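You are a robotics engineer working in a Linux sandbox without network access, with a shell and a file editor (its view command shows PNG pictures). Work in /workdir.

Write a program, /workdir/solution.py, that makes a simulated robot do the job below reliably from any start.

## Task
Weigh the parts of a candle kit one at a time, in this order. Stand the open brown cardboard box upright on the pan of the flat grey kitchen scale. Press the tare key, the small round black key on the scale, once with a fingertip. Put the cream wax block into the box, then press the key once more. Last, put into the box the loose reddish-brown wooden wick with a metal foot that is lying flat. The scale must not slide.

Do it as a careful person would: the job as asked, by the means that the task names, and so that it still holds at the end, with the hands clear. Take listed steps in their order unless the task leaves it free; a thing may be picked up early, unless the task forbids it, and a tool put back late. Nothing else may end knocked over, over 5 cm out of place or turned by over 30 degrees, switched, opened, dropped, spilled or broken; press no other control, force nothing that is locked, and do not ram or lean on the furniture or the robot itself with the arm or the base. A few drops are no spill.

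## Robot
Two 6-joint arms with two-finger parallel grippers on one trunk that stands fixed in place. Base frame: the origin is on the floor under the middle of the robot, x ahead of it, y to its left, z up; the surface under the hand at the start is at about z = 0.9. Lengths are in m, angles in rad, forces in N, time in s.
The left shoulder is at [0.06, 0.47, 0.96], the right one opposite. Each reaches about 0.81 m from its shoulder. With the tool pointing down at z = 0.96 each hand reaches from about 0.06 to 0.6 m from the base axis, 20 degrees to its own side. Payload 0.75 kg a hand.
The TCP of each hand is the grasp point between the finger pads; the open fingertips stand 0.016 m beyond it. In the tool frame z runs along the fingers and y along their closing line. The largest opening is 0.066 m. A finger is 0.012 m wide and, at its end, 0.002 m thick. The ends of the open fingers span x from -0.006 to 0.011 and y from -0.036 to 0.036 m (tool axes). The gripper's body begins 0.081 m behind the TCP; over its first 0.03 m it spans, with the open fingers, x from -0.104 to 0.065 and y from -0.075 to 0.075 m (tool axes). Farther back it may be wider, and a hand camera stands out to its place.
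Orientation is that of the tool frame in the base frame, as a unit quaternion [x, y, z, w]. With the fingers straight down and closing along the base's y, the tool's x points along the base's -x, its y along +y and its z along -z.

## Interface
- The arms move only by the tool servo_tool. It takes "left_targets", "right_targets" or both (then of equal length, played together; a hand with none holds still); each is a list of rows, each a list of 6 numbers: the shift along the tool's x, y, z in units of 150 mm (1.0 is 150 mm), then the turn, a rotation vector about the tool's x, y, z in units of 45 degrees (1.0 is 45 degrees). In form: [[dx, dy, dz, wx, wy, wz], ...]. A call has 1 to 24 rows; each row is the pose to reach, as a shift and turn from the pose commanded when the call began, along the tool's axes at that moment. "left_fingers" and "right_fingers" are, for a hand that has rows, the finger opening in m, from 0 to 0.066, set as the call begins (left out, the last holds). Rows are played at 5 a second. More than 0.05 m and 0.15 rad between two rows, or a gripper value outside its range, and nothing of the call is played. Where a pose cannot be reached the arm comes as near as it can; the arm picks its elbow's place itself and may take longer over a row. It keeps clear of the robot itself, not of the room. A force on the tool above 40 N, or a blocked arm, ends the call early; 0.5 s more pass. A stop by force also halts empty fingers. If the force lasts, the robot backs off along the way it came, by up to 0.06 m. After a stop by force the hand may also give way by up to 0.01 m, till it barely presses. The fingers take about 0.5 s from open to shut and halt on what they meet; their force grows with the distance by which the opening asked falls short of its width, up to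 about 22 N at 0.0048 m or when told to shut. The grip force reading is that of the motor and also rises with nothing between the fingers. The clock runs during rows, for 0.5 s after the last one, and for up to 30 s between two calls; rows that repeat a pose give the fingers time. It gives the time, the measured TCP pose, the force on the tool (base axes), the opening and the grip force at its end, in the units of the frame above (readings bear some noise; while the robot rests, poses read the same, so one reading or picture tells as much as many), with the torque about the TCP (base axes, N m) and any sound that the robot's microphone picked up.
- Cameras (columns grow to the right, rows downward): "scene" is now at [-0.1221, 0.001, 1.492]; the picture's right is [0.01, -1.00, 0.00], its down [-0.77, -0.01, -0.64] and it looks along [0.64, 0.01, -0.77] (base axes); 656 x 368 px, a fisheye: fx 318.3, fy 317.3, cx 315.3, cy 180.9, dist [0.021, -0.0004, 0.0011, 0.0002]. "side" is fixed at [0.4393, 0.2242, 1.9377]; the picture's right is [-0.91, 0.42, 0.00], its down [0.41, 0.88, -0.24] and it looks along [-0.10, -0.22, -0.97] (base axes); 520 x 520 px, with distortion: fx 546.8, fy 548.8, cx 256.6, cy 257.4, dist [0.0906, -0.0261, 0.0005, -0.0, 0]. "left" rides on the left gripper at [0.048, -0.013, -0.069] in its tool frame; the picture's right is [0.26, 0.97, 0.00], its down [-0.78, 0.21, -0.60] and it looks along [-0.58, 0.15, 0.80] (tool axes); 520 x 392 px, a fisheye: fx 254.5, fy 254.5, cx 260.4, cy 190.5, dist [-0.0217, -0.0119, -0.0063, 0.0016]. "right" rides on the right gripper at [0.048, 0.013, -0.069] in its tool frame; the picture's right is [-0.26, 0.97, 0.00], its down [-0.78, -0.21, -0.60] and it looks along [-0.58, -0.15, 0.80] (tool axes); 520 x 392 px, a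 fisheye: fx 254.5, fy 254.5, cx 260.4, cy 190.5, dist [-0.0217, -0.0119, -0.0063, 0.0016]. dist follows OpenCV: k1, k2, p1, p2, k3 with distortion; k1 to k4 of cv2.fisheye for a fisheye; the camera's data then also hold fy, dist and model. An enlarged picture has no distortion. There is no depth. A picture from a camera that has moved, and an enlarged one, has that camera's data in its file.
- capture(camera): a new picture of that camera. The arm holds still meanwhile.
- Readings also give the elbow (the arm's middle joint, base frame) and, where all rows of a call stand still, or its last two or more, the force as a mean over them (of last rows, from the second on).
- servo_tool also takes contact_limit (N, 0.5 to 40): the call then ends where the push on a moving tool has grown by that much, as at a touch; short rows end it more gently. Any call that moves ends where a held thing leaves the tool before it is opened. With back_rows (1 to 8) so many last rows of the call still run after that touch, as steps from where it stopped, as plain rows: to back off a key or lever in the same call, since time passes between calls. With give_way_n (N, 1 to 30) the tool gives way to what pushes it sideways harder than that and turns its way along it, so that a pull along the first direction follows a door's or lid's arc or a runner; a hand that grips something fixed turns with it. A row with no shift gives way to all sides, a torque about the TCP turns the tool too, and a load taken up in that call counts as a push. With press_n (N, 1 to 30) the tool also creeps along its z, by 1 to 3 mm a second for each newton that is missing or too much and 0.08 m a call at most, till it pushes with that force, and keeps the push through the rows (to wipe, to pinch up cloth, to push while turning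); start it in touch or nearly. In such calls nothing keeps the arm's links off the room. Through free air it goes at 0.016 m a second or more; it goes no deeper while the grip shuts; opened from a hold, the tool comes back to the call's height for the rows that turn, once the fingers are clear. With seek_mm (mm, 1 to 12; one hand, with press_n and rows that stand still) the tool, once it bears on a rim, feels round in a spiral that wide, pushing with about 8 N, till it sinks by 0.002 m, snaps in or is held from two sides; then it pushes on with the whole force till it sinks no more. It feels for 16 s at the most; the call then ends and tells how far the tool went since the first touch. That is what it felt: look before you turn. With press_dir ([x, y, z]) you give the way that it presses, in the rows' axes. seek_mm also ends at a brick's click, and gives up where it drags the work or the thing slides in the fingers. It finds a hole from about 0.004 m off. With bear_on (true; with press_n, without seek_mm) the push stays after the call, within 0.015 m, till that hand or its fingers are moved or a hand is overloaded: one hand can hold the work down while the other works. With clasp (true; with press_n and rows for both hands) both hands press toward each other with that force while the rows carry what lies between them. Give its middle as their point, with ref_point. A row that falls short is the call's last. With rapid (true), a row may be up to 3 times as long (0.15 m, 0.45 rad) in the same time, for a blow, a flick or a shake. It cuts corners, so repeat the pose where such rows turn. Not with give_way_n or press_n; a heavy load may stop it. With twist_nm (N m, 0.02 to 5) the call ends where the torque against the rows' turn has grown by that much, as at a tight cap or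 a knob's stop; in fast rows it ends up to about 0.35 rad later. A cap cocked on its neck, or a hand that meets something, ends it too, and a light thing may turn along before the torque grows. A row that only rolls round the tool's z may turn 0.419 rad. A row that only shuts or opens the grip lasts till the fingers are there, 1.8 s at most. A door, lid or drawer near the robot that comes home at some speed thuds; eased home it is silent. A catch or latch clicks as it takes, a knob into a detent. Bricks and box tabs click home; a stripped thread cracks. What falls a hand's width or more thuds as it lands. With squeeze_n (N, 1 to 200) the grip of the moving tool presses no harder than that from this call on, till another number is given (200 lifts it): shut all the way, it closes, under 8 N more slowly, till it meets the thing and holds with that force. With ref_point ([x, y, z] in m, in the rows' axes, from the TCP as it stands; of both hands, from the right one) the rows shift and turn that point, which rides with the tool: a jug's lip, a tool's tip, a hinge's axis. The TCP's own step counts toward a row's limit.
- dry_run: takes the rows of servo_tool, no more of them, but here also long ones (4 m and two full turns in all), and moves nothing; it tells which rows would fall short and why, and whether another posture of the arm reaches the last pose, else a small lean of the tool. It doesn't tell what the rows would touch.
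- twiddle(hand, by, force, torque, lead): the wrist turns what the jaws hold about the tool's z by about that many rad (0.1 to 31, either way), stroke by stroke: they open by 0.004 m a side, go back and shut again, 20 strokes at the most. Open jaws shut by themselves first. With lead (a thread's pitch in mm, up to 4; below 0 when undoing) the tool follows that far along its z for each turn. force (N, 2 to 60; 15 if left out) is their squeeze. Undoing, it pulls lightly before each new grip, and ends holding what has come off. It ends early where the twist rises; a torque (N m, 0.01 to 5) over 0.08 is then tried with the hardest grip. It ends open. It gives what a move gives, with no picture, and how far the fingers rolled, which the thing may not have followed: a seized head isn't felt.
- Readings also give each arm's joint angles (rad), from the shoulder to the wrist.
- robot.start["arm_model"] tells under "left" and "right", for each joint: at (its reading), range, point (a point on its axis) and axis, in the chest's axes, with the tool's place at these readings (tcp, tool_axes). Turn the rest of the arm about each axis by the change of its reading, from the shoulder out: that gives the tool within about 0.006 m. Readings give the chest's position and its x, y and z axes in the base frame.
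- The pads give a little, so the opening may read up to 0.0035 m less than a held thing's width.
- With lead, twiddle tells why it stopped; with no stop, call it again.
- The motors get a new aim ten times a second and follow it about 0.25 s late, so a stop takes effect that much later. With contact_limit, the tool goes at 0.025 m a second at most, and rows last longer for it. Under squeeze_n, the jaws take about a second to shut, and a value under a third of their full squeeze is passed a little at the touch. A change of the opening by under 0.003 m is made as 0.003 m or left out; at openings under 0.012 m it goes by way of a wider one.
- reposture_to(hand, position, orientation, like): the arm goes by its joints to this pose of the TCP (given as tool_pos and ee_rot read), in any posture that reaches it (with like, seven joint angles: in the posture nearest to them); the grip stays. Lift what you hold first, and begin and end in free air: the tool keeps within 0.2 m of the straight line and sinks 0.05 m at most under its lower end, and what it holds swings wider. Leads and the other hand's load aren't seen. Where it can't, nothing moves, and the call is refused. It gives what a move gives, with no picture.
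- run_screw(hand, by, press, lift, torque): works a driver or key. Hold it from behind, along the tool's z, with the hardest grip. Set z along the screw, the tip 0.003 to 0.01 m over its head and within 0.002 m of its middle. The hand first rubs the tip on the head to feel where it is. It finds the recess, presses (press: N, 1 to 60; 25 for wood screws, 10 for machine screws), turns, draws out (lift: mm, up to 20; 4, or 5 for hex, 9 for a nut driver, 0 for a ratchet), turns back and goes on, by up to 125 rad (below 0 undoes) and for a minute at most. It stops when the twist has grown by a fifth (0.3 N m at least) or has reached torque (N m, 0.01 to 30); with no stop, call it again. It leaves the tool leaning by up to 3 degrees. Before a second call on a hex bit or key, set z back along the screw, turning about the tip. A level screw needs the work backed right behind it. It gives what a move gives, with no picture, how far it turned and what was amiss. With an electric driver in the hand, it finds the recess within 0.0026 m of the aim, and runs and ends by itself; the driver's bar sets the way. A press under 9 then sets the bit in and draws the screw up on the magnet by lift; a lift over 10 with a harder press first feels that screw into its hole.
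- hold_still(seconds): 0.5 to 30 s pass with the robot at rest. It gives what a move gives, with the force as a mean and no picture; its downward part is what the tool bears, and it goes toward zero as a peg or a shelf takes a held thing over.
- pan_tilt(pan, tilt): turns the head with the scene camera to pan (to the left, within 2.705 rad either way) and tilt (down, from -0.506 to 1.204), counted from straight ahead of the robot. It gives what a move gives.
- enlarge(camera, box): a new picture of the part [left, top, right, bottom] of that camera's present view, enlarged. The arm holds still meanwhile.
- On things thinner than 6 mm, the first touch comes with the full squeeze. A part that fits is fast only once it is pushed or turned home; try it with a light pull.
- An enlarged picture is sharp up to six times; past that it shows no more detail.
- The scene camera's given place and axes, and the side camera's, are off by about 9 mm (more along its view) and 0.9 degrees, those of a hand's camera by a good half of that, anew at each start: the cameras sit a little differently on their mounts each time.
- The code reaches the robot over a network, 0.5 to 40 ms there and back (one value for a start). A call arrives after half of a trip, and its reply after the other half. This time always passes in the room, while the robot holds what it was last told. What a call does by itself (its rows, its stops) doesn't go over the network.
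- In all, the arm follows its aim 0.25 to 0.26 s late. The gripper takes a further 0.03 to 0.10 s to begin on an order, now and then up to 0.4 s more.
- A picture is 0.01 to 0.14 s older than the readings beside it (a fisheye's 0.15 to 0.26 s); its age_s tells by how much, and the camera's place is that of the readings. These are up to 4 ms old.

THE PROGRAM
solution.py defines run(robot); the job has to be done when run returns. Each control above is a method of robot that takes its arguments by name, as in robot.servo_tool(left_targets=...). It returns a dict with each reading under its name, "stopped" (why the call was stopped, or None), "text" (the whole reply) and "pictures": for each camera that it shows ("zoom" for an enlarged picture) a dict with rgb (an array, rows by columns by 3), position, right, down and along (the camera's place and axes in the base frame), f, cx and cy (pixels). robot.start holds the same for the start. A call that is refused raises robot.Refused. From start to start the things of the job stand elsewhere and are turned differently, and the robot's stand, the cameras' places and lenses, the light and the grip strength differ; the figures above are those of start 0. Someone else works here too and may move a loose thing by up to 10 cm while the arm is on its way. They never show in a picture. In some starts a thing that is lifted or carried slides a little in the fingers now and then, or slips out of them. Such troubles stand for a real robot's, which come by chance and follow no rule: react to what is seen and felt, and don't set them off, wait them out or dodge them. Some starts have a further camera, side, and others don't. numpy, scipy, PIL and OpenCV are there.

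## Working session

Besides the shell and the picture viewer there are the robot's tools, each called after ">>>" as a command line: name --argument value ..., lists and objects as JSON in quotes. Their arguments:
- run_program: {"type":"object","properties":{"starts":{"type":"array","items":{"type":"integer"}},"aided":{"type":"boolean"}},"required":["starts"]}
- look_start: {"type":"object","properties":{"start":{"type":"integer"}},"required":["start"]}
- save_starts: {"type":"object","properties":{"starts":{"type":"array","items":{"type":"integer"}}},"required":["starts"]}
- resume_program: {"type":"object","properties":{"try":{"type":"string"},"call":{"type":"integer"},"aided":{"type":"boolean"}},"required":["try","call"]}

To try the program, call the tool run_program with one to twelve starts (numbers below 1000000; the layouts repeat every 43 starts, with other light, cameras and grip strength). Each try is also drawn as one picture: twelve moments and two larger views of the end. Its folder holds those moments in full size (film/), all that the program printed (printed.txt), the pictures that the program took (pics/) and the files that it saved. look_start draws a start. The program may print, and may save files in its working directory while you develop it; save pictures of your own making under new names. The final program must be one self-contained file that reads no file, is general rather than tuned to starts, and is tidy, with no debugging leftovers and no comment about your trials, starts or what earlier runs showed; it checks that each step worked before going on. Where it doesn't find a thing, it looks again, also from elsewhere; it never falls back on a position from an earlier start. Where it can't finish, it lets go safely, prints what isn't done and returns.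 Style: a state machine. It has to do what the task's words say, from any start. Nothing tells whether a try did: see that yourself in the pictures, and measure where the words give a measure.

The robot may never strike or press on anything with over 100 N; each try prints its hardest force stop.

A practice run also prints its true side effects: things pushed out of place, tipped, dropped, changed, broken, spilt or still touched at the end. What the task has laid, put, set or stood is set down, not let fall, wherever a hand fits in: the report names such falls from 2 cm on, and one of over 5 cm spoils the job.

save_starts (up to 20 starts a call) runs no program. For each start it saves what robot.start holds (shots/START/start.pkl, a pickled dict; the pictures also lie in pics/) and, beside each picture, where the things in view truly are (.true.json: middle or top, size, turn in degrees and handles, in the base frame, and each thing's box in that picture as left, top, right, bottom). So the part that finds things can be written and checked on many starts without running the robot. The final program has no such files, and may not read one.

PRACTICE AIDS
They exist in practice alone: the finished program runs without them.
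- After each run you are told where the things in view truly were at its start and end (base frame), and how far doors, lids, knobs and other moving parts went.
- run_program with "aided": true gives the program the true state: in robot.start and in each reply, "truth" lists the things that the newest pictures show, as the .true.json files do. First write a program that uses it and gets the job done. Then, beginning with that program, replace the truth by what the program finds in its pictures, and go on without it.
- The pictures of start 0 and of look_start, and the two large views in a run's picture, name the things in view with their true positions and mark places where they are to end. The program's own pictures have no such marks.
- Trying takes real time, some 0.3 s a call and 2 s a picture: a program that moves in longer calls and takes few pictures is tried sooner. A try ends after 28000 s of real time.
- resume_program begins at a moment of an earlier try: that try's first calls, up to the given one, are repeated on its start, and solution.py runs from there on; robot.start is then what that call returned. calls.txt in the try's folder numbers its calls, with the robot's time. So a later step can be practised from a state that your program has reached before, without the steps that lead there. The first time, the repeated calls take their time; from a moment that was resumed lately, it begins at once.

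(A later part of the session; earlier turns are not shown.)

```bash
cd /workdir && cat dev/p4_planner.py
```

```text
# ---------------------------------------------------------------- planning

EASY, HARD, RISKY, IMPOSSIBLE = 4.5, 11.0, 28.0, 45.0     # costs of plans


def search(cost, ranges, start=None, thorough=False):
    """Differential evolution on islands around the best of many random draws, or around a start."""
    rng = np.random.default_rng(0)
    low, high = np.array(ranges, float).T
    if start is None:
        stages = ((60, 30), (16, 50), (4, 120)) if thorough else ((24, 14), (8, 20), (2, 40))
        draws = rng.uniform(low, high, (stages[0][0] // 5, 1000, len(low)))
        order = np.argsort(np.concatenate([cost(batch.T) for batch in draws]))
        seeds, spread = np.concatenate(draws)[order[:stages[0][0]]], 0.1
    else:
        seeds, spread, stages = np.array([start]), 0.025, ((1, 40),)
    size = 18 if start is None else 36
    flocks = np.clip(seeds[:, None] + spread * (high - low) * rng.normal(size=(len(seeds), size, len(low))), low, high)
    flocks[:, 0] = seeds

    def rate(members):
        return cost(members.reshape(-1, len(low)).T).reshape(members.shape[:2])

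    scores = rate(flocks)
    for islands, generations in stages:
        kept = np.argsort(scores.min(1))[:islands]
        flocks, scores, rows = flocks[kept], scores[kept], np.arange(islands)[:, None]
        for _ in range(generations):
            leaders = flocks[rows, np.argsort(scores, 1)[:, rng.integers(0, 4, size)]]
            one, other = (flocks[rows, rng.integers(0, size, (islands, size))] for _ in range(2))
            trials = flocks + rng.uniform(0.4, 1.0, (islands, size, 1)) * (leaders - flocks + one - other)
            trials = np.clip(np.where(rng.random(flocks.shape) < 0.85, trials, flocks), low, high)
            results = rate(trials)
            flocks, scores = np.where((results < scores)[..., None], trials, flocks), np.minimum(results, scores)
    return flocks[np.unravel_index(scores.argmin(), scores.shape)]


def tightness(gap, wanted, least):
    """The cost of a gap: none from the wanted width on, and steep below the least."""
    return 4 * np.minimum(over(wanted - gap) / (wanted - least), 1) ** 2 + 4000 * over(least - gap)


class Stroke:
    """A working pose of the tool, and the straight way out of it."""

    def __init__(self, pose, out):
        self.pose, self.out = pose, out

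    def at(self, share):
        return moved(self.pose, self.out * share)

    def along(self, *shares):
        return np.stack([self.at(share) for share in shares])


def way_out(poses, lean, rise):
    """A shift that gains so much height and keeps between the fingers of the tool, leaning from the steepest way."""
    closing = poses[..., :3, 1]
    steepest = unit([0, 0, 1] - closing * closing[..., 2:])
    direction = steepest + np.tan(lean)[..., None] * np.cross(closing, steepest)
    return direction * (rise / np.maximum(direction[..., 2], 0.3))[..., None]


class Plan:
    """The best parameters for build(planner, parameters), which gives a cost and the plan's parts by name."""

    def __init__(self, planner, build, ranges, start=None, thorough=False):
        self.arm, self.build, self.ranges = planner.arm, build, ranges
        self.parameters = search(lambda p: build(planner, p)[0], ranges, start, thorough)
        self.cost, parts = build(planner, self.parameters)
        self.__dict__.update(parts)

    def refined(self, planner):
        """The same plan, fitted to what is known by now."""
        return Plan(planner, self.build, self.ranges, self.parameters)

    def improved(self, planner):
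        """This plan or, unless it is easy, a better one from a long search."""
        if self.cost < EASY:
            return self
        return min(self, Plan(planner, self.build, self.ranges, thorough=True), key=lambda plan: plan.cost)


class Planner:
    """Finds strokes and routes for one arm among the things on the map."""
    # Which way round (and which wall), the fingertips' place along the thing and their depth below its top,
    # tilt, bank and skew of the tool, lean of the way out.
    GRIPS = {"box": [(0, 7.99), (-0.045, 0.045), (0.026, 0.026), (-1.0, 1.0), (0, 0), (0, 0), (-0.8, 0.8)],
             "wax": [(0, 1.99), (-0.024, 0.024), (0.01, 0.018), (-1.0, 1.0), (-0.35, 0.35), (-0.35, 0.35), (-0.8, 0.8)],
             "wick": [(0, 1.99), (-0.05, -0.005), (0, 0), (-0.9, 0.9), (0, 0), (0, 0), (-0.8, 0.8)]}
    # Place, height over what lies below, yaw, slope and bank of the thing, lean of the way out.
    RELEASES = {"box": [(-0.004, 0.004), (-0.004, 0.004), (0, 0), (0, 3.99), (-0.1, 0.1), (-0.1, 0.1), (-0.8, 0.8)],
                "wax": [(-0.03, 0.03), (-0.03, 0.03), (0, 0.03), (-3.6, 3.6), (-1.0, 1.0), (-0.5, 0.5), (-0.8, 0.8)],
                "wick": [(-0.02, 0.02), (-0.02, 0.02), (0, 0.04), (-3.6, 3.6), (-0.7, 0.7), (-0.8, 0.8), (-0.8, 0.8)]}
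    SPOTS = [(0.28, 0.62), (-0.55, 0.4), (0, 0), (-3.6, 3.6), (-0.15, 0.15), (-0.15, 0.15), (-0.8, 0.8)]
    # Azimuth, tilt and roll of the tool, azimuth and lean of the way out.
    PRESSES = [(-2, 2), (0, 1.15), (-3.1, 3.1), (-2, 2), (0, 1.0)]
    # Which side of the thing, the fingertips' place along it and their distance from it, length of the push.
    SWINGS = [(0, 3.99), (-1, 1), (0.008, 0.03), (0.03, 0.09)]

    def __init__(self, world, clutter, arm):
        self.map, self.clutter, self.arm, self.things = world, clutter, arm, world.things()

    def others(self, *names):
        return [thing for name, thing in self.things.items() if name not in names]

    def bearing(self, position):
        return math.atan2(*(position - self.arm.chain.shoulder)[1::-1])

    def effort(self, poses):
        """The cost of poses (stacked along the first axis) for nearing the ends of the arm's reach, or a shunned pose."""
        chain, side = self.arm.chain, self.arm.side
        angles = self.map.angles_for(side, poses)
        spare = chain.spare_reach(self.map.uncorrected(side, poses)).min(0)
        beyond = (over(angles - chain.HIGH) + over(chain.LOW - angles)).sum(-1).max(0)
        likeness = sum(np.exp(-((poses[0] - pose) ** 2 * [3, 3, 3, 15]).sum((-2, -1))) for pose in self.arm.shunned)
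        return (1.5 * np.minimum(over(0.034 - spare) / 0.025, 1) ** 2 + 5000 * over(0.009 - spare) + 400 * beyond
                + 100 * (np.ptp(angles[..., 5], axis=0) > 3) + 0.03 * angles[0][..., 5] ** 2 + 3 * likeness)

    def crowding(self, poses, opening, things, wanted):
        """The cost of poses (stacked along the first axis) for bringing the hand near the things or the bench."""
        body, fingers = self.arm.body, finger_points(opening)
        solids = [Thing(SHAPES["box"][0], thing.pose) if thing.shape is PIT else thing for thing in things]
        allowance = 0.003 if any(thing.shape is PIT for thing in things) else -0.001
        gap = np.minimum(clearance(poses, fingers, things), clearance(poses, body, solids) + allowance).min(0)
        return tightness(gap, wanted, 0.002) + tightness(lowest(poses[0], body) - TABLE, 0.03, 0.014)

    def intrusion(self, poses, opening):
        """The cost of poses for bringing the hand where other things may stand."""
        depth = self.clutter.depth(poses, np.r_[self.arm.body[::3], finger_points(opening + 0.01)[::5]])
        return 5 * np.tanh(depth / 0.05)

    # -- taking

    def take_opening(self, name):
        return min(OPEN, self.map.shapes[name].width + (0.036 if name == "box" else 0.024))

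    def release_opening(self, name):
        return self.map.shapes[name].width + {"box": 0.024, "wax": 0.005, "wick": 0.008}[name]

    def grasp(self, name, pose, p):
        """A grip on a thing at rest: its cost as such, its stroke, and the tool's pose in the held thing's frame."""
        way, along, depth, tilt, bank, skew, lean = p
        shape, fingers = self.map.shapes[name], finger_points(self.take_opening(name))
        hand = (turn("z", skew) @ turn("x", bank) @ turn("y", tilt) @ turn("z", np.floor(way) * math.pi)
                @ DOWN @ shift(*-FINGERTIP))
        cost = (tilt / 0.8) ** 2 + (bank / 0.12) ** 2 + (skew / 0.12) ** 2 + 0.6 * lean ** 2
        grip = shift(along, 0, shape.points[:, 2].max() - depth) @ hand
        if name == "box":
            cost += tightness(clearance(grip, fingers, [Thing(PIT, np.eye(4))]), 0.012, 0.005) + (along / 0.028) ** 2
            grip = turn("z", np.floor(way / 2) * math.pi / 2) @ shift(y=(BOX_SIDE - BOX_WALL) / 2) @ grip
            cost += tightness(clearance(grip, self.arm.body, [Thing(shape, np.eye(4))]), 0.015, 0.005)
        else:
            sunk = lowest(pose, shape.points) - lowest(pose @ grip, fingers)
            if name == "wax":
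                cost += (along / 0.018) ** 2 + ((0.018 - depth) / 0.007) ** 2
                cost += 1000 * over(np.abs(along), shape.points[:, 0].max() - 0.011)
                grip = shift(z=over(sunk + 0.004)) @ grip
                cost += 1500 * over(grip[..., 2, :3] @ FINGERTIP + grip[..., 2, 3] + np.abs(grip[..., 2, 1]) * shape.width / 2,
                                    shape.points[:, 2].max() - 0.009)
            else:
                cost += ((along + 0.04) / 0.025) ** 2
                grip = shift(z=sunk) @ grip
        tool = pose @ grip
        cost += tightness(lowest(tool, self.arm.body) - TABLE, 0.03, 0.014)
        return cost, Stroke(tool, way_out(tool, lean, 0.055 if name == "box" else 0.05)), grip

    def take(self, name, pose, p):
        """As grasp, with the cost of getting there."""
        cost, stroke, grip = self.grasp(name, pose, p)
        poses, opening = stroke.along(0, 0.4, 1), self.take_opening(name)
        cost += self.effort(poses[::2]) + self.crowding(poses, opening, self.others(name), 0.009)
        cost += self.intrusion(stroke.pose, opening)
        lifted = moved(pose, 0.3 * stroke.out)
        cost += tightness(clearance(lifted, self.map.shapes[name].points, self.others(name)), 0.005, 0.0)
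        return cost, stroke, grip

    # -- putting

    def release(self, name, grip, thing, clear, lean, obstacles):
        """The cost and stroke of letting a thing go at a pose, having come down from where it clears a height."""
        points, tool = self.map.shapes[name].points, thing @ grip
        stroke = Stroke(tool, way_out(tool, lean, np.maximum(clear - lowest(thing, points), 0.04)))
        poses = stroke.along(0, 0.2, 0.45, 0.7, 1)
        cost = self.effort(poses[::4]) + self.crowding(poses[:4], self.release_opening(name), obstacles, 0.009)
        return cost + 0.6 * lean ** 2, stroke

    def lying(self, name, floor, p):
        """A thing's pose over a floor (a pose), and the pose in which it would come to rest there."""
        x, y, gap, yaw, slope, bank = p[:6]
        shape = self.map.shapes[name]
        attitude = turn("z", yaw) @ turn("y", slope) @ turn("x", bank) @ make_pose(shape.rest[:3, :3], 0)
        return (floor @ shift(x, y, gap - lowest(attitude, shape.points)) @ attitude,
                floor @ shift(x, y) @ turn("z", yaw) @ shape.rest)

    def box_goal(self):
        """Where the box is to stand: squarely on the pan, a little away from the key."""
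        return self.things["scale"].pose @ shift(*PAN_MIDDLE) @ shift(-0.002, 0.002)

    def put_on_pan(self, grip, p):
        x, y, gap, quarter, slope, bank, lean = p
        thing, rest = self.lying("box", self.box_goal(), (x, y, gap, np.floor(quarter) * math.pi / 2, slope, bank))
        cost, stroke = self.release("box", grip, thing, TABLE + SCALE_SIZE[2] + 0.04, lean, self.others("box"))
        cost += (x * x + y * y) / 0.003 ** 2 + (slope ** 2 + bank ** 2) / 0.04 ** 2
        return cost + self.intrusion(stroke.pose, 0.02), dict(put=stroke, rest=rest)

    def put_in_box(self, name, grip, p):
        x, y, gap, yaw, slope, bank, lean = p
        box, points = Thing(PIT, self.things["box"].pose), self.map.shapes[name].points
        thing, rest = self.lying(name, box.pose @ shift(z=BOX_WALL), p)
        obstacles = [box]
        if name == "wick":
            flat = SHAPES["wax"][0]
            wax = self.things.get("wax", Thing(flat, box.pose @ shift(z=BOX_WALL) @ flat.rest))
            obstacles.append(wax)
            top, placed = highest(wax.pose, wax.shape.points), apply(thing, points)
            beside = wax.shape.distance(apply(inv(wax.pose), placed * [1, 1, 0] + [0, 0, wax.pose[2, 3]]))
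            lift = (over(top + gap[..., None] - placed[..., 2]) * np.clip(1.5 - beside / 0.006, 0, 1)).max(-1)
            carried = np.clip(0.4 - beside[..., np.abs(points[:, 0] + 0.03) < 0.012].min(-1) / 0.02, 0, 1)
            thing = moved(thing, lift[..., None] * [0, 0, 1])
            rest = moved(rest, (carried * (top - rest[..., 2, 3]))[..., None] * [0, 0, 1])
        body = apply(inv(box.pose) @ thing @ grip, self.arm.body)
        outside = over(np.abs(body[..., :2]).max(-1), BOX_SIDE / 2 + 0.004)
        thing = moved(thing, over(BOX_HEIGHT + 0.003 - body[..., 2] - 4 * outside).max(-1)[..., None] * [0, 0, 1])
        fall = thing[..., 2, 3] - rest[..., 2, 3]
        cost, stroke = self.release(name, grip, thing, box.pose[2, 3] + BOX_HEIGHT + 0.015, lean, obstacles)
        way = stroke.along(0, 0.25, 0.5, 0.75) @ inv(grip)
        cost += tightness(clearance(way, points, [box]).min(0), 0.009, 0.002)
        cost += 2 * (fall / 0.02) ** 2 + 500 * over(fall, 0.016) + 3000 * over(fall, 0.036)
        cost += (x * x + y * y) / 0.03 ** 2 + (bank / 0.5) ** 2 + 0.5 * (slope / 0.7) ** 2
        return cost, dict(put=stroke, rest=rest, fall=fall)

    def put(self, name, grip, p):
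        return self.put_on_pan(grip, p) if name == "box" else self.put_in_box(name, grip, p)

    def put_aside(self, name, grip, p, second_arm, second_grip):
        """A place on the bare bench from which another grip can take the thing on."""
        points = self.map.shapes[name].points
        thing, rest = self.lying(name, shift(z=TABLE), p)
        cost, stroke = self.release(name, grip, thing, TABLE + 0.05, p[6], self.others(name))
        cost += tightness(clearance(rest, points, self.others(name)), 0.05, 0.02) + (p[4] ** 2 + p[5] ** 2) / 0.08 ** 2
        cost += tightness(self.clutter.lookup(self.clutter.room, apply(rest, points)).min(-1), 0.06, 0.03)
        cost += self.intrusion(stroke.pose, self.release_opening(name))
        second_grip = [np.broadcast_to(value, cost.shape) for value in second_grip]
        return cost + Planner(self.map, self.clutter, second_arm).take(name, rest, second_grip)[0], dict(put=stroke, rest=rest)

    # -- pressing

    def press(self, p):
        """Shut fingers with their lowest corner on the key, and a stroke that ends just above it."""
        azimuth, tilt, roll, way, lean = p
        point = apply(self.things["scale"].pose, KEY_TOP)
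        bearing = self.bearing(point)
        pose = leaning(bearing + azimuth, tilt, bearing + roll)
        ends = apply(pose, np.concatenate([finger_corners(0.0, side, [FINGERTIP[2]]) for side in (-1, 1)]))
        weights = np.exp(-(ends[..., 2:] - ends[..., 2:].min(-2, keepdims=True)) / 0.001)
        corner = (ends * weights).sum(-2) / weights.sum(-2)
        corner[..., 2] = ends[..., 2].min(-1)
        pose = moved(pose, point - corner)
        stroke = Stroke(moved(pose, [0, 0, 0.016]), 0.08 * slant(bearing + way, lean))
        poses = np.concatenate([moved(pose, [0, 0, -0.004])[None], stroke.along(0, 0.3, 0.6, 1)])
        cost = self.effort(poses) + self.crowding(poses, 0.0, self.others("scale"), 0.016)
        cost += tightness(clearance(pose, self.arm.body, [self.things["scale"]]), 0.02, 0.008)
        cost += self.intrusion(pose, 0.0) + self.hidden(stroke.at(0.25), point)
        return cost + (tilt / 0.7) ** 2 + 0.3 * lean ** 2, dict(press=stroke, contact=pose)

    def hidden(self, poses, point):
        """The cost of a point being out of the hand camera's sight: off its picture, or behind fingers or box."""
        eyes = poses @ self.arm.camera
        seen = apply(inv(eyes), np.asarray(point)[None])[..., 0, :]
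        right, down = np.arctan2(seen[..., 0], seen[..., 2]), np.arctan2(seen[..., 1], seen[..., 2])
        off = over(np.abs(right), 0.6) + over(-down, 0.58) + over(down, -0.26)
        line = np.linspace(eyes[..., :3, 3], np.broadcast_to(point, eyes.shape[:-2] + (3,)), 20)[:-1]
        box = self.things["box"]
        blocked = over(0.006 - box.shape.distance(apply(inv(box.pose), line)).min(0))
        return np.minimum(10 * off + 300 * blocked, 3.0)

    def swing(self, name, p):
        """A push of the shut fingers on a side of a thing. Off the middle, it swings the thing round in an arc."""
        side, along, distance, length, azimuth, tilt, roll, way, lean = p
        (shape, pose), others = self.things[name], self.others(name)
        bearing, heading = self.bearing(pose[:3, 3]), math.atan2(pose[1, 0], pose[0, 0]) + np.floor(side) * math.pi / 2
        facing = shift(*pose[:2, 3], lowest(pose, shape.points) + 0.012) @ turn("z", heading)
        extent = apply(inv(facing) @ pose, shape.points).max(-2)
        offset, marks = along * (extent[..., 1] - 0.008), np.multiply.outer(np.linspace(0, 1, 8), length)
        bend = turn("z", -offset * marks / (2 * WAX_GYRATION ** 2))
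        swung = facing @ bend @ shift(marks) @ bend
        places, tips = swung @ inv(facing) @ pose, (swung @ shift(-extent[..., 0] - distance, offset))[..., :3, 3]
        tools = moved(leaning(bearing + azimuth, tilt, bearing + roll) @ shift(*-FINGERTIP), tips)
        first, last = (Stroke(tools[k], 0.06 * slant(bearing + way, lean)) for k in (0, -1))
        poses = np.concatenate([first.along(0, 1), tools[3:4], last.along(0, 1)])
        cost = self.effort(poses) + self.crowding(poses, 0.0, others, 0.012) + self.intrusion(poses, 0.0).max(0)
        for stroke, place in ((first, pose), (last, places[-1])):
            cost += self.crowding(pose @ inv(place) @ stroke.along(0, 0.2, 0.5), 0.0, [self.things[name]], 0.007)
        cost += tightness(clearance(places[3::2], shape.points, others).min(0), 0.015, 0.003)
        cost += 300 * self.clutter.depth(places[3::2], shape.points).max(0).clip(0, 0.02)
        cost += (distance / 0.015) ** 2 + (length / 0.07) ** 2 + (tilt / 0.9) ** 2 + 0.3 * lean ** 2
        return cost, dict(press=first, swing=tools, rest=places[-2])

    # -- whole plans

    def destination(self, name, onward):
        """How to rate a release, and its ranges: at the thing's goal, or aside for an onward plan."""
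        if onward is None:
            return lambda planner, grip, p: planner.put(name, grip, p), self.RELEASES[name]
        return lambda planner, grip, p: planner.put_aside(name, grip, p, onward.arm, onward.parameters[:7]), self.SPOTS

    def plan_move(self, name, onward=None):
        """One grip that takes a thing from where it lies to its destination."""
        put, ranges = self.destination(name, onward)

        def build(planner, p):
            cost, stroke, grip = planner.take(name, planner.things[name].pose, p[:7])
            more, parts = put(planner, grip, p[7:])
            return cost + more, dict(parts, take=stroke, onward=onward)

        return Plan(self, build, self.GRIPS[name] + ranges)

    def plan_onward(self, name):
        """The best grip for bringing a thing to its goal, if the thing could lie anywhere."""
        def build(planner, p):
            cost, _, grip = planner.grasp(name, shift(z=TABLE) @ planner.map.shapes[name].rest, p[:7])
            more, parts = planner.put(name, grip, p[7:])
            return cost + more, parts

        return Plan(self, build, self.GRIPS[name] + self.RELEASES[name])

    def plan_put(self, name, onward):
        """The release of a thing as it now sits in the hand."""
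        put, ranges = self.destination(name, onward)
        return Plan(self, lambda planner, p: put(planner, inv(planner.map.anchored(name)), p), ranges)

    def plan_press(self):
        return Plan(self, Planner.press, self.PRESSES)

    def plan_swing(self, name):
        """A push that brings a thing that is hard to grip to where that is easier."""
        def build(planner, p):
            cost, parts = planner.swing(name, p[:9])
            return cost + planner.take(name, parts["rest"], p[9:])[0], parts

        return Plan(self, build, self.SWINGS + self.PRESSES + self.GRIPS[name])

    def plan_look(self, point):
        """A tool pose from which the hand camera looks down on a point, past the fingertips."""
        def build(planner, p):
            azimuth, tilt, roll, distance = p
            bearing = planner.bearing(point)
            eye = shift(*point) @ leaning(bearing + azimuth, tilt, bearing + roll) @ shift(z=-distance) @ turn("x", -0.2)
            pose = eye @ inv(planner.arm.camera)
            cost = planner.effort(pose[None]) + planner.crowding(pose[None], OPEN, planner.others(), 0.04)
            return cost + 3 * planner.intrusion(pose, OPEN) + (tilt / 0.3) ** 2 + (distance / 0.1 - 2.8) ** 2, dict(look=pose)

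        return Plan(self, build, [(-2, 2), (0, 0.9), (-3.6, 3.6), (0.22, 0.34)])

    # -- routes

    def raised(self, pose, rise, pull=0.0):
        """The joint angles for a pose that is lifted, and drawn in by pull or as far as the reach demands."""
        inward = slant(self.bearing(pose[:3, 3]), math.pi / 2)
        poses = moved(pose, [0, 0, rise] + np.arange(pull, 0.3, 0.005)[:, None] * inward)
        spare = self.arm.chain.spare_reach(self.map.uncorrected(self.arm.side, poses))
        angles = self.map.angles_for(self.arm.side, poses[np.argmax(spare > 0.018)])
        return np.clip(angles, self.arm.chain.LOW, self.arm.chain.HIGH)

    def route(self, goal, load):
        """Joint angles to pass on the way to the goal's, so that the hand and its load (points) keep clear."""
        side, points = self.arm.side, np.r_[self.arm.body[::2], finger_points(self.arm.opening)[::3], load]
        detours = [[angles] + [self.raised(self.map.tool(side, angles), rise, pull)
                               for rise in (0.03, 0.07, 0.12) for pull in (0.0, 0.08)] for angles in (self.arm.angles, goal)]
        routes = np.array([[self.arm.angles, first, second, goal] for first in detours[0] for second in detours[1]])
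        legs = [np.linspace(routes[:, k], routes[:, k + 1], count) for k, count in enumerate((5, 24, 5))]
        poses = self.map.tool(side, np.concatenate(legs))
        steps = norm(np.diff(poses[..., :3, 3], axis=0), axis=-1) + 0.1 * norm(np.diff(poses[..., :3, 0], axis=0), axis=-1)
        gap = np.minimum(clearance(poses, points, self.others()), lowest(poses, points) - TABLE)
        risk = (over(0.035 - gap) / 0.012) ** 3 + 4 * np.tanh(self.clutter.depth(poses, points) / 0.04)
        return routes[(steps * (1 + (risk[1:] + risk[:-1]))).sum(0).argmin(), 1:]
```

```bash
cd /workdir && cat dev/p3_map.py dev/p5_arm.py
```

```text
# ---------------------------------------------------------------- the map

def sigmas(position, degrees):
    """Standard deviations of a shift (given in mm) and a turn."""
    return np.r_[np.broadcast_to(position, 3) / 1000, np.radians(np.broadcast_to(degrees, 3))]


class Map:
    """A Kalman filter over the things' poses and the errors of the cameras and arms, in blocks of six numbers."""
    WANDER = sigmas(1.3, 0.35)

    def __init__(self, arms):
        self.arms = arms
        self.blocks, self.state, self.covariance = {}, np.zeros(0), np.zeros((0, 0))
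        self.shapes, self.anchors, self.holders, self.last_angles = {}, {}, {}, {}
        self.reset("scene", sigmas([5, 5, 9], 0.55))
        for side, arm in arms.items():
            self.reset((side, "joints"), np.radians([1.5, 1.5, 1.5, 3.0, 2.0, 3.0]))
            self.reset((side, "base"), sigmas(4, 0.9))
            self.reset((side, "mount"), sigmas([3.5, 3.5, 6.5], 0.4))
            self.reset((side, "wander"), self.WANDER)
            self.last_angles[side] = arm.angles

    def reset(self, name, deviations):
        if name not in self.blocks:
            self.blocks[name] = slice(len(self.state), len(self.state) + 6)
            self.state, self.covariance = np.pad(self.state, (0, 6)), np.pad(self.covariance, (0, 6))
        block = self.blocks[name]
        self.state[block] = self.covariance[block] = self.covariance[:, block] = 0
        self.covariance[block, block] = np.diag(deviations ** 2)

    def loosen(self, name, deviations):
        self.covariance[self.blocks[name], self.blocks[name]] += np.diag(deviations ** 2)

    def distrust(self, side):
        """Allows for an arm's errors having been learnt wrongly."""
        self.loosen((side, "joints"), np.radians([0.5, 0.5, 0.5, 1.0, 0.7, 1.0]))
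        self.loosen((side, "base"), sigmas(3, 0.4))

    def place(self, name, thing, deviations, holder=None):
        """Enters a thing at a pose in the base frame or, with a holder, in the frame of that side's tool."""
        self.shapes[name], self.anchors[name], self.holders[name] = thing.shape, thing.pose, holder
        self.reset(name, deviations)

    def forget(self, name):
        self.anchors.pop(name, None)

    def part(self, name, state=None):
        return (self.state if state is None else state)[..., self.blocks[name]]

    def base_error(self, side, state=None):
        shoulder = self.arms[side].chain.shoulder
        return shift(*shoulder) @ nudge(self.part((side, "base"), state)) @ shift(*-shoulder)

    def tool(self, side, angles=None, state=None):
        """Where a tool truly is at these joint readings."""
        angles = self.arms[side].angles if angles is None else angles
        return (self.base_error(side, state) @ self.arms[side].chain.forward(angles + self.part((side, "joints"), state))
                @ nudge(self.part((side, "wander"), state)))

    def uncorrected(self, side, poses):
        return inv(self.base_error(side)) @ poses @ inv(nudge(self.part((side, "wander"))))

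    def angles_for(self, side, poses):
        """The joint readings at which a tool truly has these poses."""
        return self.arms[side].chain.inverse(self.uncorrected(side, poses)) - self.part((side, "joints"))

    def anchored(self, name, state=None):
        return nudged(self.anchors[name], self.part(name, state))

    def pose(self, name, state=None):
        holder = self.holders[name]
        return self.anchored(name, state) if holder is None else self.tool(holder, None, state) @ self.anchored(name, state)

    def things(self):
        """The things that aren't in a hand."""
        return {name: Thing(self.shapes[name], self.pose(name)) for name in self.anchors if self.holders[name] is None}

    def copy(self):
        twin = Map.__new__(Map)
        twin.__dict__ = {key: value.copy() for key, value in self.__dict__.items()}
        return twin

    def adopt(self, twin):
        self.__dict__ = twin.__dict__

    def ground(self, name, spot):
        """The height of what a thing would rest on at a spot: the box's floor, the scale or the bench."""
        things = {key: thing.pose for key, thing in self.things().items() if key != name}
        for key, size, top in (("box", BOX_SIDE, BOX_WALL), ("scale", SCALE_SIZE[:2], SCALE_SIZE[2])):
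            if key in things and (np.abs(apply(inv(things[key]), [*spot, TABLE])[:2]) < size / 2).all():
                return things[key][2, 3] + top
        return TABLE

    def mount(self, side, state=None):
        return self.arms[side].camera @ nudge(self.part((side, "mount"), state))

    def camera(self, view, state=None):
        if view.camera == "scene":
            return view.nominal @ nudge(self.part("scene", state))
        arm = self.arms[view.camera]
        return self.tool(arm.side, arm.chain.inverse(view.nominal @ inv(arm.camera)), state) @ self.mount(arm.side, state)

    def in_camera(self, view, name, state=None):
        if name == "fingers":
            return inv(self.mount(view.camera, state))
        if self.holders[name] == view.camera:
            return inv(self.mount(view.camera, state)) @ self.anchored(name, state)
        return inv(self.camera(view, state)) @ self.pose(name, state)

    def pixels(self, view, points):
        return view.pixels(apply(inv(self.camera(view)), points))

    def age(self):
        """Lets each arm's error at its last posture fade with the way that it has gone since."""
        for side, arm in self.arms.items():
            kept = math.exp(-norm((arm.angles - self.last_angles[side]) * [1, 1, 0.7, 0.5, 0.5, 0.3]) / 0.6)
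            block = self.blocks[side, "wander"]
            self.state[block] *= kept
            self.covariance[block] *= kept
            self.covariance[:, block] *= kept
            self.loosen((side, "wander"), self.WANDER * math.sqrt(1 - kept ** 2))
            self.last_angles[side] = arm.angles

    def observe(self, view, name):
        """Learns from how a picture shows a thing, or the fingers. Returns the share of its outlines that fits."""
        if name == "fingers":
            return self.fit(view, name, finger_outlines(self.arms[view.camera].opening))
        outlines = self.shapes[name].outlines
        if name == "box" and self.ground(name, self.pose(name)[:2, 3]) > TABLE:
            outlines = [MIRRORED_BOX]
        may_lie_on_black = name in ("wax", "wick") and not self.holders[name]
        return (may_lie_on_black and self.fit(view, name, outlines, True)) or self.fit(view, name, outlines)

    def fit(self, view, name, outlines, on_black=False):
        """An iterated update of the filter, with edges that are sought ever nearer to where it puts the outlines."""
        self.age()
        self.reset("picture", sigmas(0.4, 0.4))
        millimetre = 0.001 * view.focal[0] / norm(self.in_camera(view, name)[:3, 3])
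        self.reset("fringe", np.full(6, 0.3 + 0.2 * millimetre))
        information = inv(self.covariance)
        probes = np.r_[np.zeros((1, len(self.state))), 1e-6 * np.eye(len(self.state))]

        def relative(states):
            return self.in_camera(view, name, states) @ nudge(self.part("picture", states))

        state = self.state.copy()
        box = self.in_camera(view, "box") if "box" in self.anchors else None
        pixels = view.pixels(apply(relative(state + probes), outlines[0].points))
        if not (np.abs(pixels[0] - view.size / 2) < view.size / 2).all(-1).any():
            return 0.0
        slopes = (pixels[1:] - pixels[0]).reshape(len(state), -1) / 1e-6
        doubt = np.clip(3 * np.sqrt(np.median((slopes * (self.covariance @ slopes)).sum(0))), 4, 50)
        for reach in [round(doubt * 0.6 ** k) for k in range(-1, 7) if doubt * 0.6 ** k > 3] + [3, 3]:
            traced = [outline.trace(view, relative(state), reach, box, on_black) for outline in outlines]
            if sum(len(edges.rays) for edges in traced) < 10:
                return 0.0
            for _ in range(3):
                poses, fringes = relative(state + probes), self.part("fringe", state + probes)
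                parts = [edges.misfit(poses) - fringes[:, k, None] for k, edges in enumerate(traced)]
                misfits = np.concatenate(parts, 1)
                slopes = (misfits[1:] - misfits[0]) / 1e-6
                weights = min(1.0, 60 / misfits.shape[1]) / (max(0.7, reach / 4) ** 2 + misfits[0] ** 2)
                normal = information + (slopes * weights) @ slopes.T
                state = state - np.linalg.solve(normal, information @ (state - self.state) + slopes @ (weights * misfits[0]))
        shares = [edges.quality((np.abs(part[0]) < 1.0 + 0.4 * millimetre).sum()) for edges, part in zip(traced, parts)]
        surprise = (state - self.state) @ information @ (state - self.state)
        FIT[:] = [[(int((np.abs(part[0]) < 1.0 + 0.4 * millimetre).sum()), len(e.rays) + e.missing, e.wanted) for e, part in zip(traced, parts)], round(float(surprise)), round(float(np.median(np.abs(misfits[0]))), 2)]  # DEBUG
        fitting = [outline for outline, share in zip(outlines, shares) if share]
        if len(fitting) < len(outlines):
            return self.fit(view, name, fitting, on_black) * len(fitting) / len(outlines) if fitting else 0.0
        if surprise > 35:
            return 0.0
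        covariance = inv(normal)
        self.state, self.covariance = state, (covariance + covariance.T) / 2
        return float(np.mean(shares))


# ---------------------------------------------------------------- finding things

Guess = namedtuple("Guess", "misfit oddness askew thing")
# How things can lean that have come to rest on the scale's edge or against the box.
LEANS = {"wax": [turn(axis, angle) for axis in "xy" for angle in (0.3, 0.62)], "box": [turn("x", 0.18)],
         "wick": [turn("y", angle) for angle in (-0.22, 0.22)]}


def guesses(world, view, name):
    """Ways for a thing to rest that explain a patch of its colour, the best first."""
    camera = world.camera(view)
    eye = camera[:3, 3]
    directions = turn("z", np.arange(24) * math.pi / 12)[:, :2, 0]
    yaws = turn("z", np.arange(90) * math.pi / 45)

    def cast(rays, height):
        return eye[:2] + rays[..., :2] * (height - eye[2]) / np.minimum(rays[..., 2:], -1e-3)

    def attitudes(rays):
        for rank, shape in enumerate(SHAPES[name]):
            rise = apply(shape.rest, shape.outlines[0].points)[:, 2].mean()
            spot = cast(rays, TABLE + SCALE_SIZE[2] + rise).mean(0)
            yield shape, shift(z=TABLE if name == "scale" else world.ground(name, spot)) @ shape.rest, rank, False
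            if name != "scale" and "scale" in world.anchors:
                if clearance(shift(*spot, TABLE), np.zeros((1, 3)), [world.things()["scale"]]) < shape.points[:, 0].max():
                    for lean in LEANS[name]:
                        yield shape, shift(z=TABLE - lowest(lean, shape.points)) @ lean, 1.5, True

    found = []
    for contour in view.blobs(SHAPES[name][0].outlines[0].kind, 60):
        rays = view.rays(contour) @ camera[:3, :3].T
        for shape, attitude, oddness, askew in attitudes(rays):
            outline = shape.outlines[0]
            size, height = norm(np.ptp(outline.points, axis=0)), apply(attitude, outline.points)[:, 2].mean()
            patch = cast(rays, height)
            middle = patch.mean(0)
            if not (0.15 < middle[0] < 0.9 and abs(middle[1]) < 0.8 and 0.4 < norm(np.ptp(patch, axis=0)) / size < 2):
                continue
            extent = (patch @ directions.T).max(0)
            poses = shift(*middle) @ yaws @ attitude
            for _ in range(4):
                shadow = cast(apply(poses, outline.points) - eye, height)
                misfit = extent - (shadow @ directions.T).max(1) - outline.rounding
                poses = moved(poses, np.pad(misfit @ directions / 12, ((0, 0), (0, 1))))
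            scores = np.abs(misfit).mean(1) / size + 0.015 * oddness
            best = scores.argmin()
            if scores[best] < 0.1:
                both_ways = [poses[best], poses[(best + 45) % 90]] if name in ("scale", "wick") else [poses[best]]
                pose = min(both_ways, key=lambda pose: end_brightness(view, inv(camera) @ pose, name))
                found.append(Guess(scores[best], oddness, askew, Thing(shape, pose)))
    return sorted(found, key=lambda guess: guess.misfit)


def end_brightness(view, pose, name):
    """How bright it is where the dark end of a thing would be: the scale's key, or the wick's foot with its shadow."""
    foot = [frame_points([0.004, width, 0.014], FOOT_MIDDLE - [0.001, 0, 0], 0.003) for width in (0.01, 0.022)]
    points = KEY_TOP + 0.7 * KEY_RING if name == "scale" else np.concatenate(foot)
    colours = view.sample(view.pixels(apply(pose, points)))
    return np.where(looks_like("wick", colours), 0.9, colours.mean(-1)).mean()


def reads_zero(view, scale):
    """Whether a scale (a pose in the camera's frame) shows "0 g", by the four strokes that the display's midline crosses.

    None where there is no centred text to be seen."""
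    across, up = np.meshgrid(np.linspace(-0.44, 0.44, 130), [-0.01, 0.02, 0.05])
    spots = DISPLAY_MIDDLE + np.stack([across * DISPLAY_SIZE[0], up * DISPLAY_SIZE[1], 0 * up], -1)
    level = view.sample(view.pixels(apply(scale, spots)))[..., 1].mean(0)
    blank = np.percentile(level, 75)
    ink = level < 0.45 * level.min() + 0.55 * blank
    borders = across[0, np.flatnonzero(np.diff(ink))]
    if level.min() > 0.75 * blank or ink[0] or ink[-1] or len(borders) < 6 or abs(borders[0] + borders[-1]) > 0.1:
        return None
    return bool(len(borders) == 8 and borders[-1] - borders[0] < 0.58)


class Clutter:
    """How high other things on the bench can be at most: whatever is seen against bare bench is empty space."""
    CELL, ORIGIN, SHAPE, TOP = 0.01, np.array([0.1, -0.85]), (85, 150), 0.24

    def __init__(self, view, camera, things):
        smooth = cv2.GaussianBlur(view.colour, (0, 0), 1.0)
        level, red, yellow = tint(smooth)
        contrast = cv2.morphologyEx(level, cv2.MORPH_GRADIENT, np.ones((3, 3)))
        taken = ((level < 0.55) | (np.hypot(red, yellow) > 0.045) | (contrast > 0.05)).astype(np.uint8)
        for shape, pose in things:
            hull = cv2.convexHull(view.pixels(apply(inv(camera) @ pose, shape.points)).astype(np.int32))
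            cv2.fillConvexPoly(taken, hull, 0)
            cv2.polylines(taken, [hull], True, 0, int(0.035 * view.focal[0]))
        taken = cv2.morphologyEx(cv2.morphologyEx(taken, cv2.MORPH_CLOSE, np.ones((13, 13))), cv2.MORPH_OPEN, np.ones((5, 5)))
        cells = np.stack(np.meshgrid(*map(np.arange, self.SHAPE), np.arange(0.0, self.TOP / self.CELL), indexing="ij"), -1)
        pixels = view.pixels(apply(inv(camera), cells * self.CELL + [*self.ORIGIN, TABLE + 0.003]))
        blocked = map_coordinates(taken, [pixels[..., 1], pixels[..., 0]], order=0, cval=1)
        self.heights = np.cumprod(blocked, -1).sum(-1) * self.CELL
        self.room = cv2.distanceTransform((self.heights == 0).astype(np.uint8), cv2.DIST_L2, 5) * self.CELL
        self.taken = taken  # DEBUG

    def lookup(self, grid, points):
        cells = np.clip(((points[..., :2] - self.ORIGIN) / self.CELL + 0.5).astype(int), 0, np.array(self.SHAPE) - 1)
        return grid[cells[..., 0], cells[..., 1]]

    def depth(self, poses, points):
        """How far points that ride on each pose dip, at most, into space that may be taken."""
        placed = apply(poses, points)
        return over(TABLE + self.lookup(self.heights, placed) - placed[..., 2]).max(-1)


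# ---------------------------------------------------------------- moving

class Setback(Exception):
    """A step did not go as planned."""


class Arm:
    """Plays joint paths on one arm. Its joints lag their aims by their sag, and by friction against the way they turn."""
    SAG, SAG_PER_LEVER = np.array([0, -8, 2, 0, 1.5, 0]) / 1000, np.array([0, 40, 0, 50, 29, 0]) / 1000
    FRICTION, FRICTION_PER_LEVER = np.array([2.2, 6.5, 6, 1.8, 2.7, 2.9]) / 1000, np.array([0, 24, 0, 0, 0, 0]) / 1000
    ROW_UNITS, MOST_BIAS = np.repeat([0.15, math.pi / 4], 3), np.repeat([0.01, 0.02], 3)

    def __init__(self, robot, side):
        self.robot, self.side, self.chain = robot, side, Kinematics(robot.start, side)
        self.read(robot.start)
        self.command, self.bias, self.clicked = self.pose, np.zeros(6), False
        self.shunned = []       # tool poses at which the present step has met a setback
        self.casts = []         # the colour casts of the hand camera's pictures
        self.camera = inv(self.pose) @ View(robot.start["pictures"][side], side, self.casts).nominal
        self.body = body_points(np.sign(self.camera[1, 3]))

    def read(self, reply):
        self.pose = make_pose(Rotation.from_quat(reply[f"{self.side}_ee_rot"]).as_matrix(), reply[f"{self.side}_tool_pos"])
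        self.angles = self.chain.inverse(self.pose)
        self.opening, self.squeeze = reply[f"{self.side}_grip_width"], reply[f"{self.side}_gripper_force"]
        self.stopped = reply.get("stopped")
        self.reply = reply  # DEBUG

    @property
    def aim(self):
        """The joint angles that the present command stands for."""
        return self.chain.inverse(nudged(self.command, self.bias))

    def lag(self, angles, ways):
        heights = (self.chain.forward(angles[..., None, :] + 1e-3 * np.eye(7, 6)) @ [0, 0, -0.1, 1])[..., 2]
        levers = (heights[..., 6:] - heights[..., :6]) / 1e-3
        return self.SAG + self.SAG_PER_LEVER * levers - ways * (self.FRICTION + self.FRICTION_PER_LEVER * np.abs(levers))

    def play(self, aims, **options):
        """One row for each aim."""
        for first in range(0, len(aims), 24):
            poses = nudged(self.chain.forward(aims[first:first + 24]), -self.bias)
            rows = [(six_of(row) / self.ROW_UNITS).tolist() for row in inv(self.command) @ poses]
            reply = self.robot.servo_tool(**{f"{self.side}_targets": rows}, **options)
            self.read(reply)
            self.command = self.pose if self.stopped else poses[-1]
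            self.clicked |= "click" in (reply.get("heard") or "")
            if self.stopped:
                raise Setback(f"the {self.side} arm was stopped ({self.stopped})")

    def grip(self, opening):
        self.play(np.tile(self.aim, (4, 1)), **{f"{self.side}_fingers": float(opening)})

    def let_go(self, opening):
        """Opens the fingers that far, and farther while something is jammed between them."""
        self.grip(opening)
        while self.squeeze > 2.5 and opening < OPEN:
            opening = min(OPEN, max(opening, self.opening) + 0.004)
            self.grip(opening)

    def push(self, path):
        """Steps the aim along a path of joint angles until a click is heard, and one step more."""
        for step in np.diff(path, axis=0):
            home = self.clicked
            with suppress(Setback):
                self.play(np.tile(self.aim + step, (2, 1)))
            if home:
                break

    def timed(self, aims, pace):
        """Aims along a line of aims, eased in and out, at most pace apart at the tool."""
        dense = np.concatenate([aims[:1]] + [np.linspace(a, b, 13)[1:] for a, b in zip(aims, aims[1:])])
        poses = self.chain.forward(dense)
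        steps = inv(poses[:-1]) @ poses[1:]
        turns = Rotation.from_matrix(steps[:, :3, :3]).magnitude()
        way = np.r_[0, np.cumsum(np.maximum(norm(steps[:, :3, 3], axis=1), 0.3 * turns) + 1e-9)]
        count = math.ceil(way[-1] / pace)
        speeds = np.minimum(np.minimum(np.arange(count + 3), np.arange(count + 3)[::-1]) + 0.5, 2.5) ** 1.5
        speeds = speeds if count > 2 else np.ones(count)
        marks = way[-1] * np.cumsum(speeds) / speeds.sum()
        return np.stack([np.interp(marks, way, column) for column in dense.T], 1)

    def lead(self, path, pace, relax):
        """Plays the aims that lead the readings along a path of joint angles, and learns from what they miss it by."""
        steps = np.diff(path, axis=0)
        ways = np.sign(steps) * (np.abs(steps) > 1e-4)
        legs = np.stack([path[:-1] - self.lag(path[:-1], ways), path[1:] - self.lag(path[1:], ways)], 1)[np.any(ways, 1)]
        if len(legs):
            aims = self.timed(np.vstack([self.aim, legs.reshape(-1, 6)]), pace)
            self.play(np.vstack([aims, aims[-1], aims[-1], path[-1] - self.lag(path[-1], 0) if relax else aims[-1]]))
            miss = difference(self.pose, self.chain.forward(path[-1]))
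            self.bias = np.clip(self.bias + 0.6 * miss, -self.MOST_BIAS, self.MOST_BIAS)

    def follow(self, path, pace, relax=True):
        """Goes along a path. Friction alone can trip the force stop of a stretched arm, which goes on while it gains."""
        stalls = 0
        while True:
            path = np.vstack([self.angles, path])
            try:
                return self.lead(path, pace, relax)
            except Setback:
                off, lengths = norm(path - self.angles, axis=1), norm(np.diff(path, axis=0), axis=1)
                leg = np.argmin(off[:-1] + off[1:] - lengths)
                stalls += lengths[:leg + 1].sum() - off[leg + 1] < 0.008
                if "force" not in self.stopped or self.angles[2] > 1.0 or stalls > 3:
                    raise
                path = path[leg + 1:]
```

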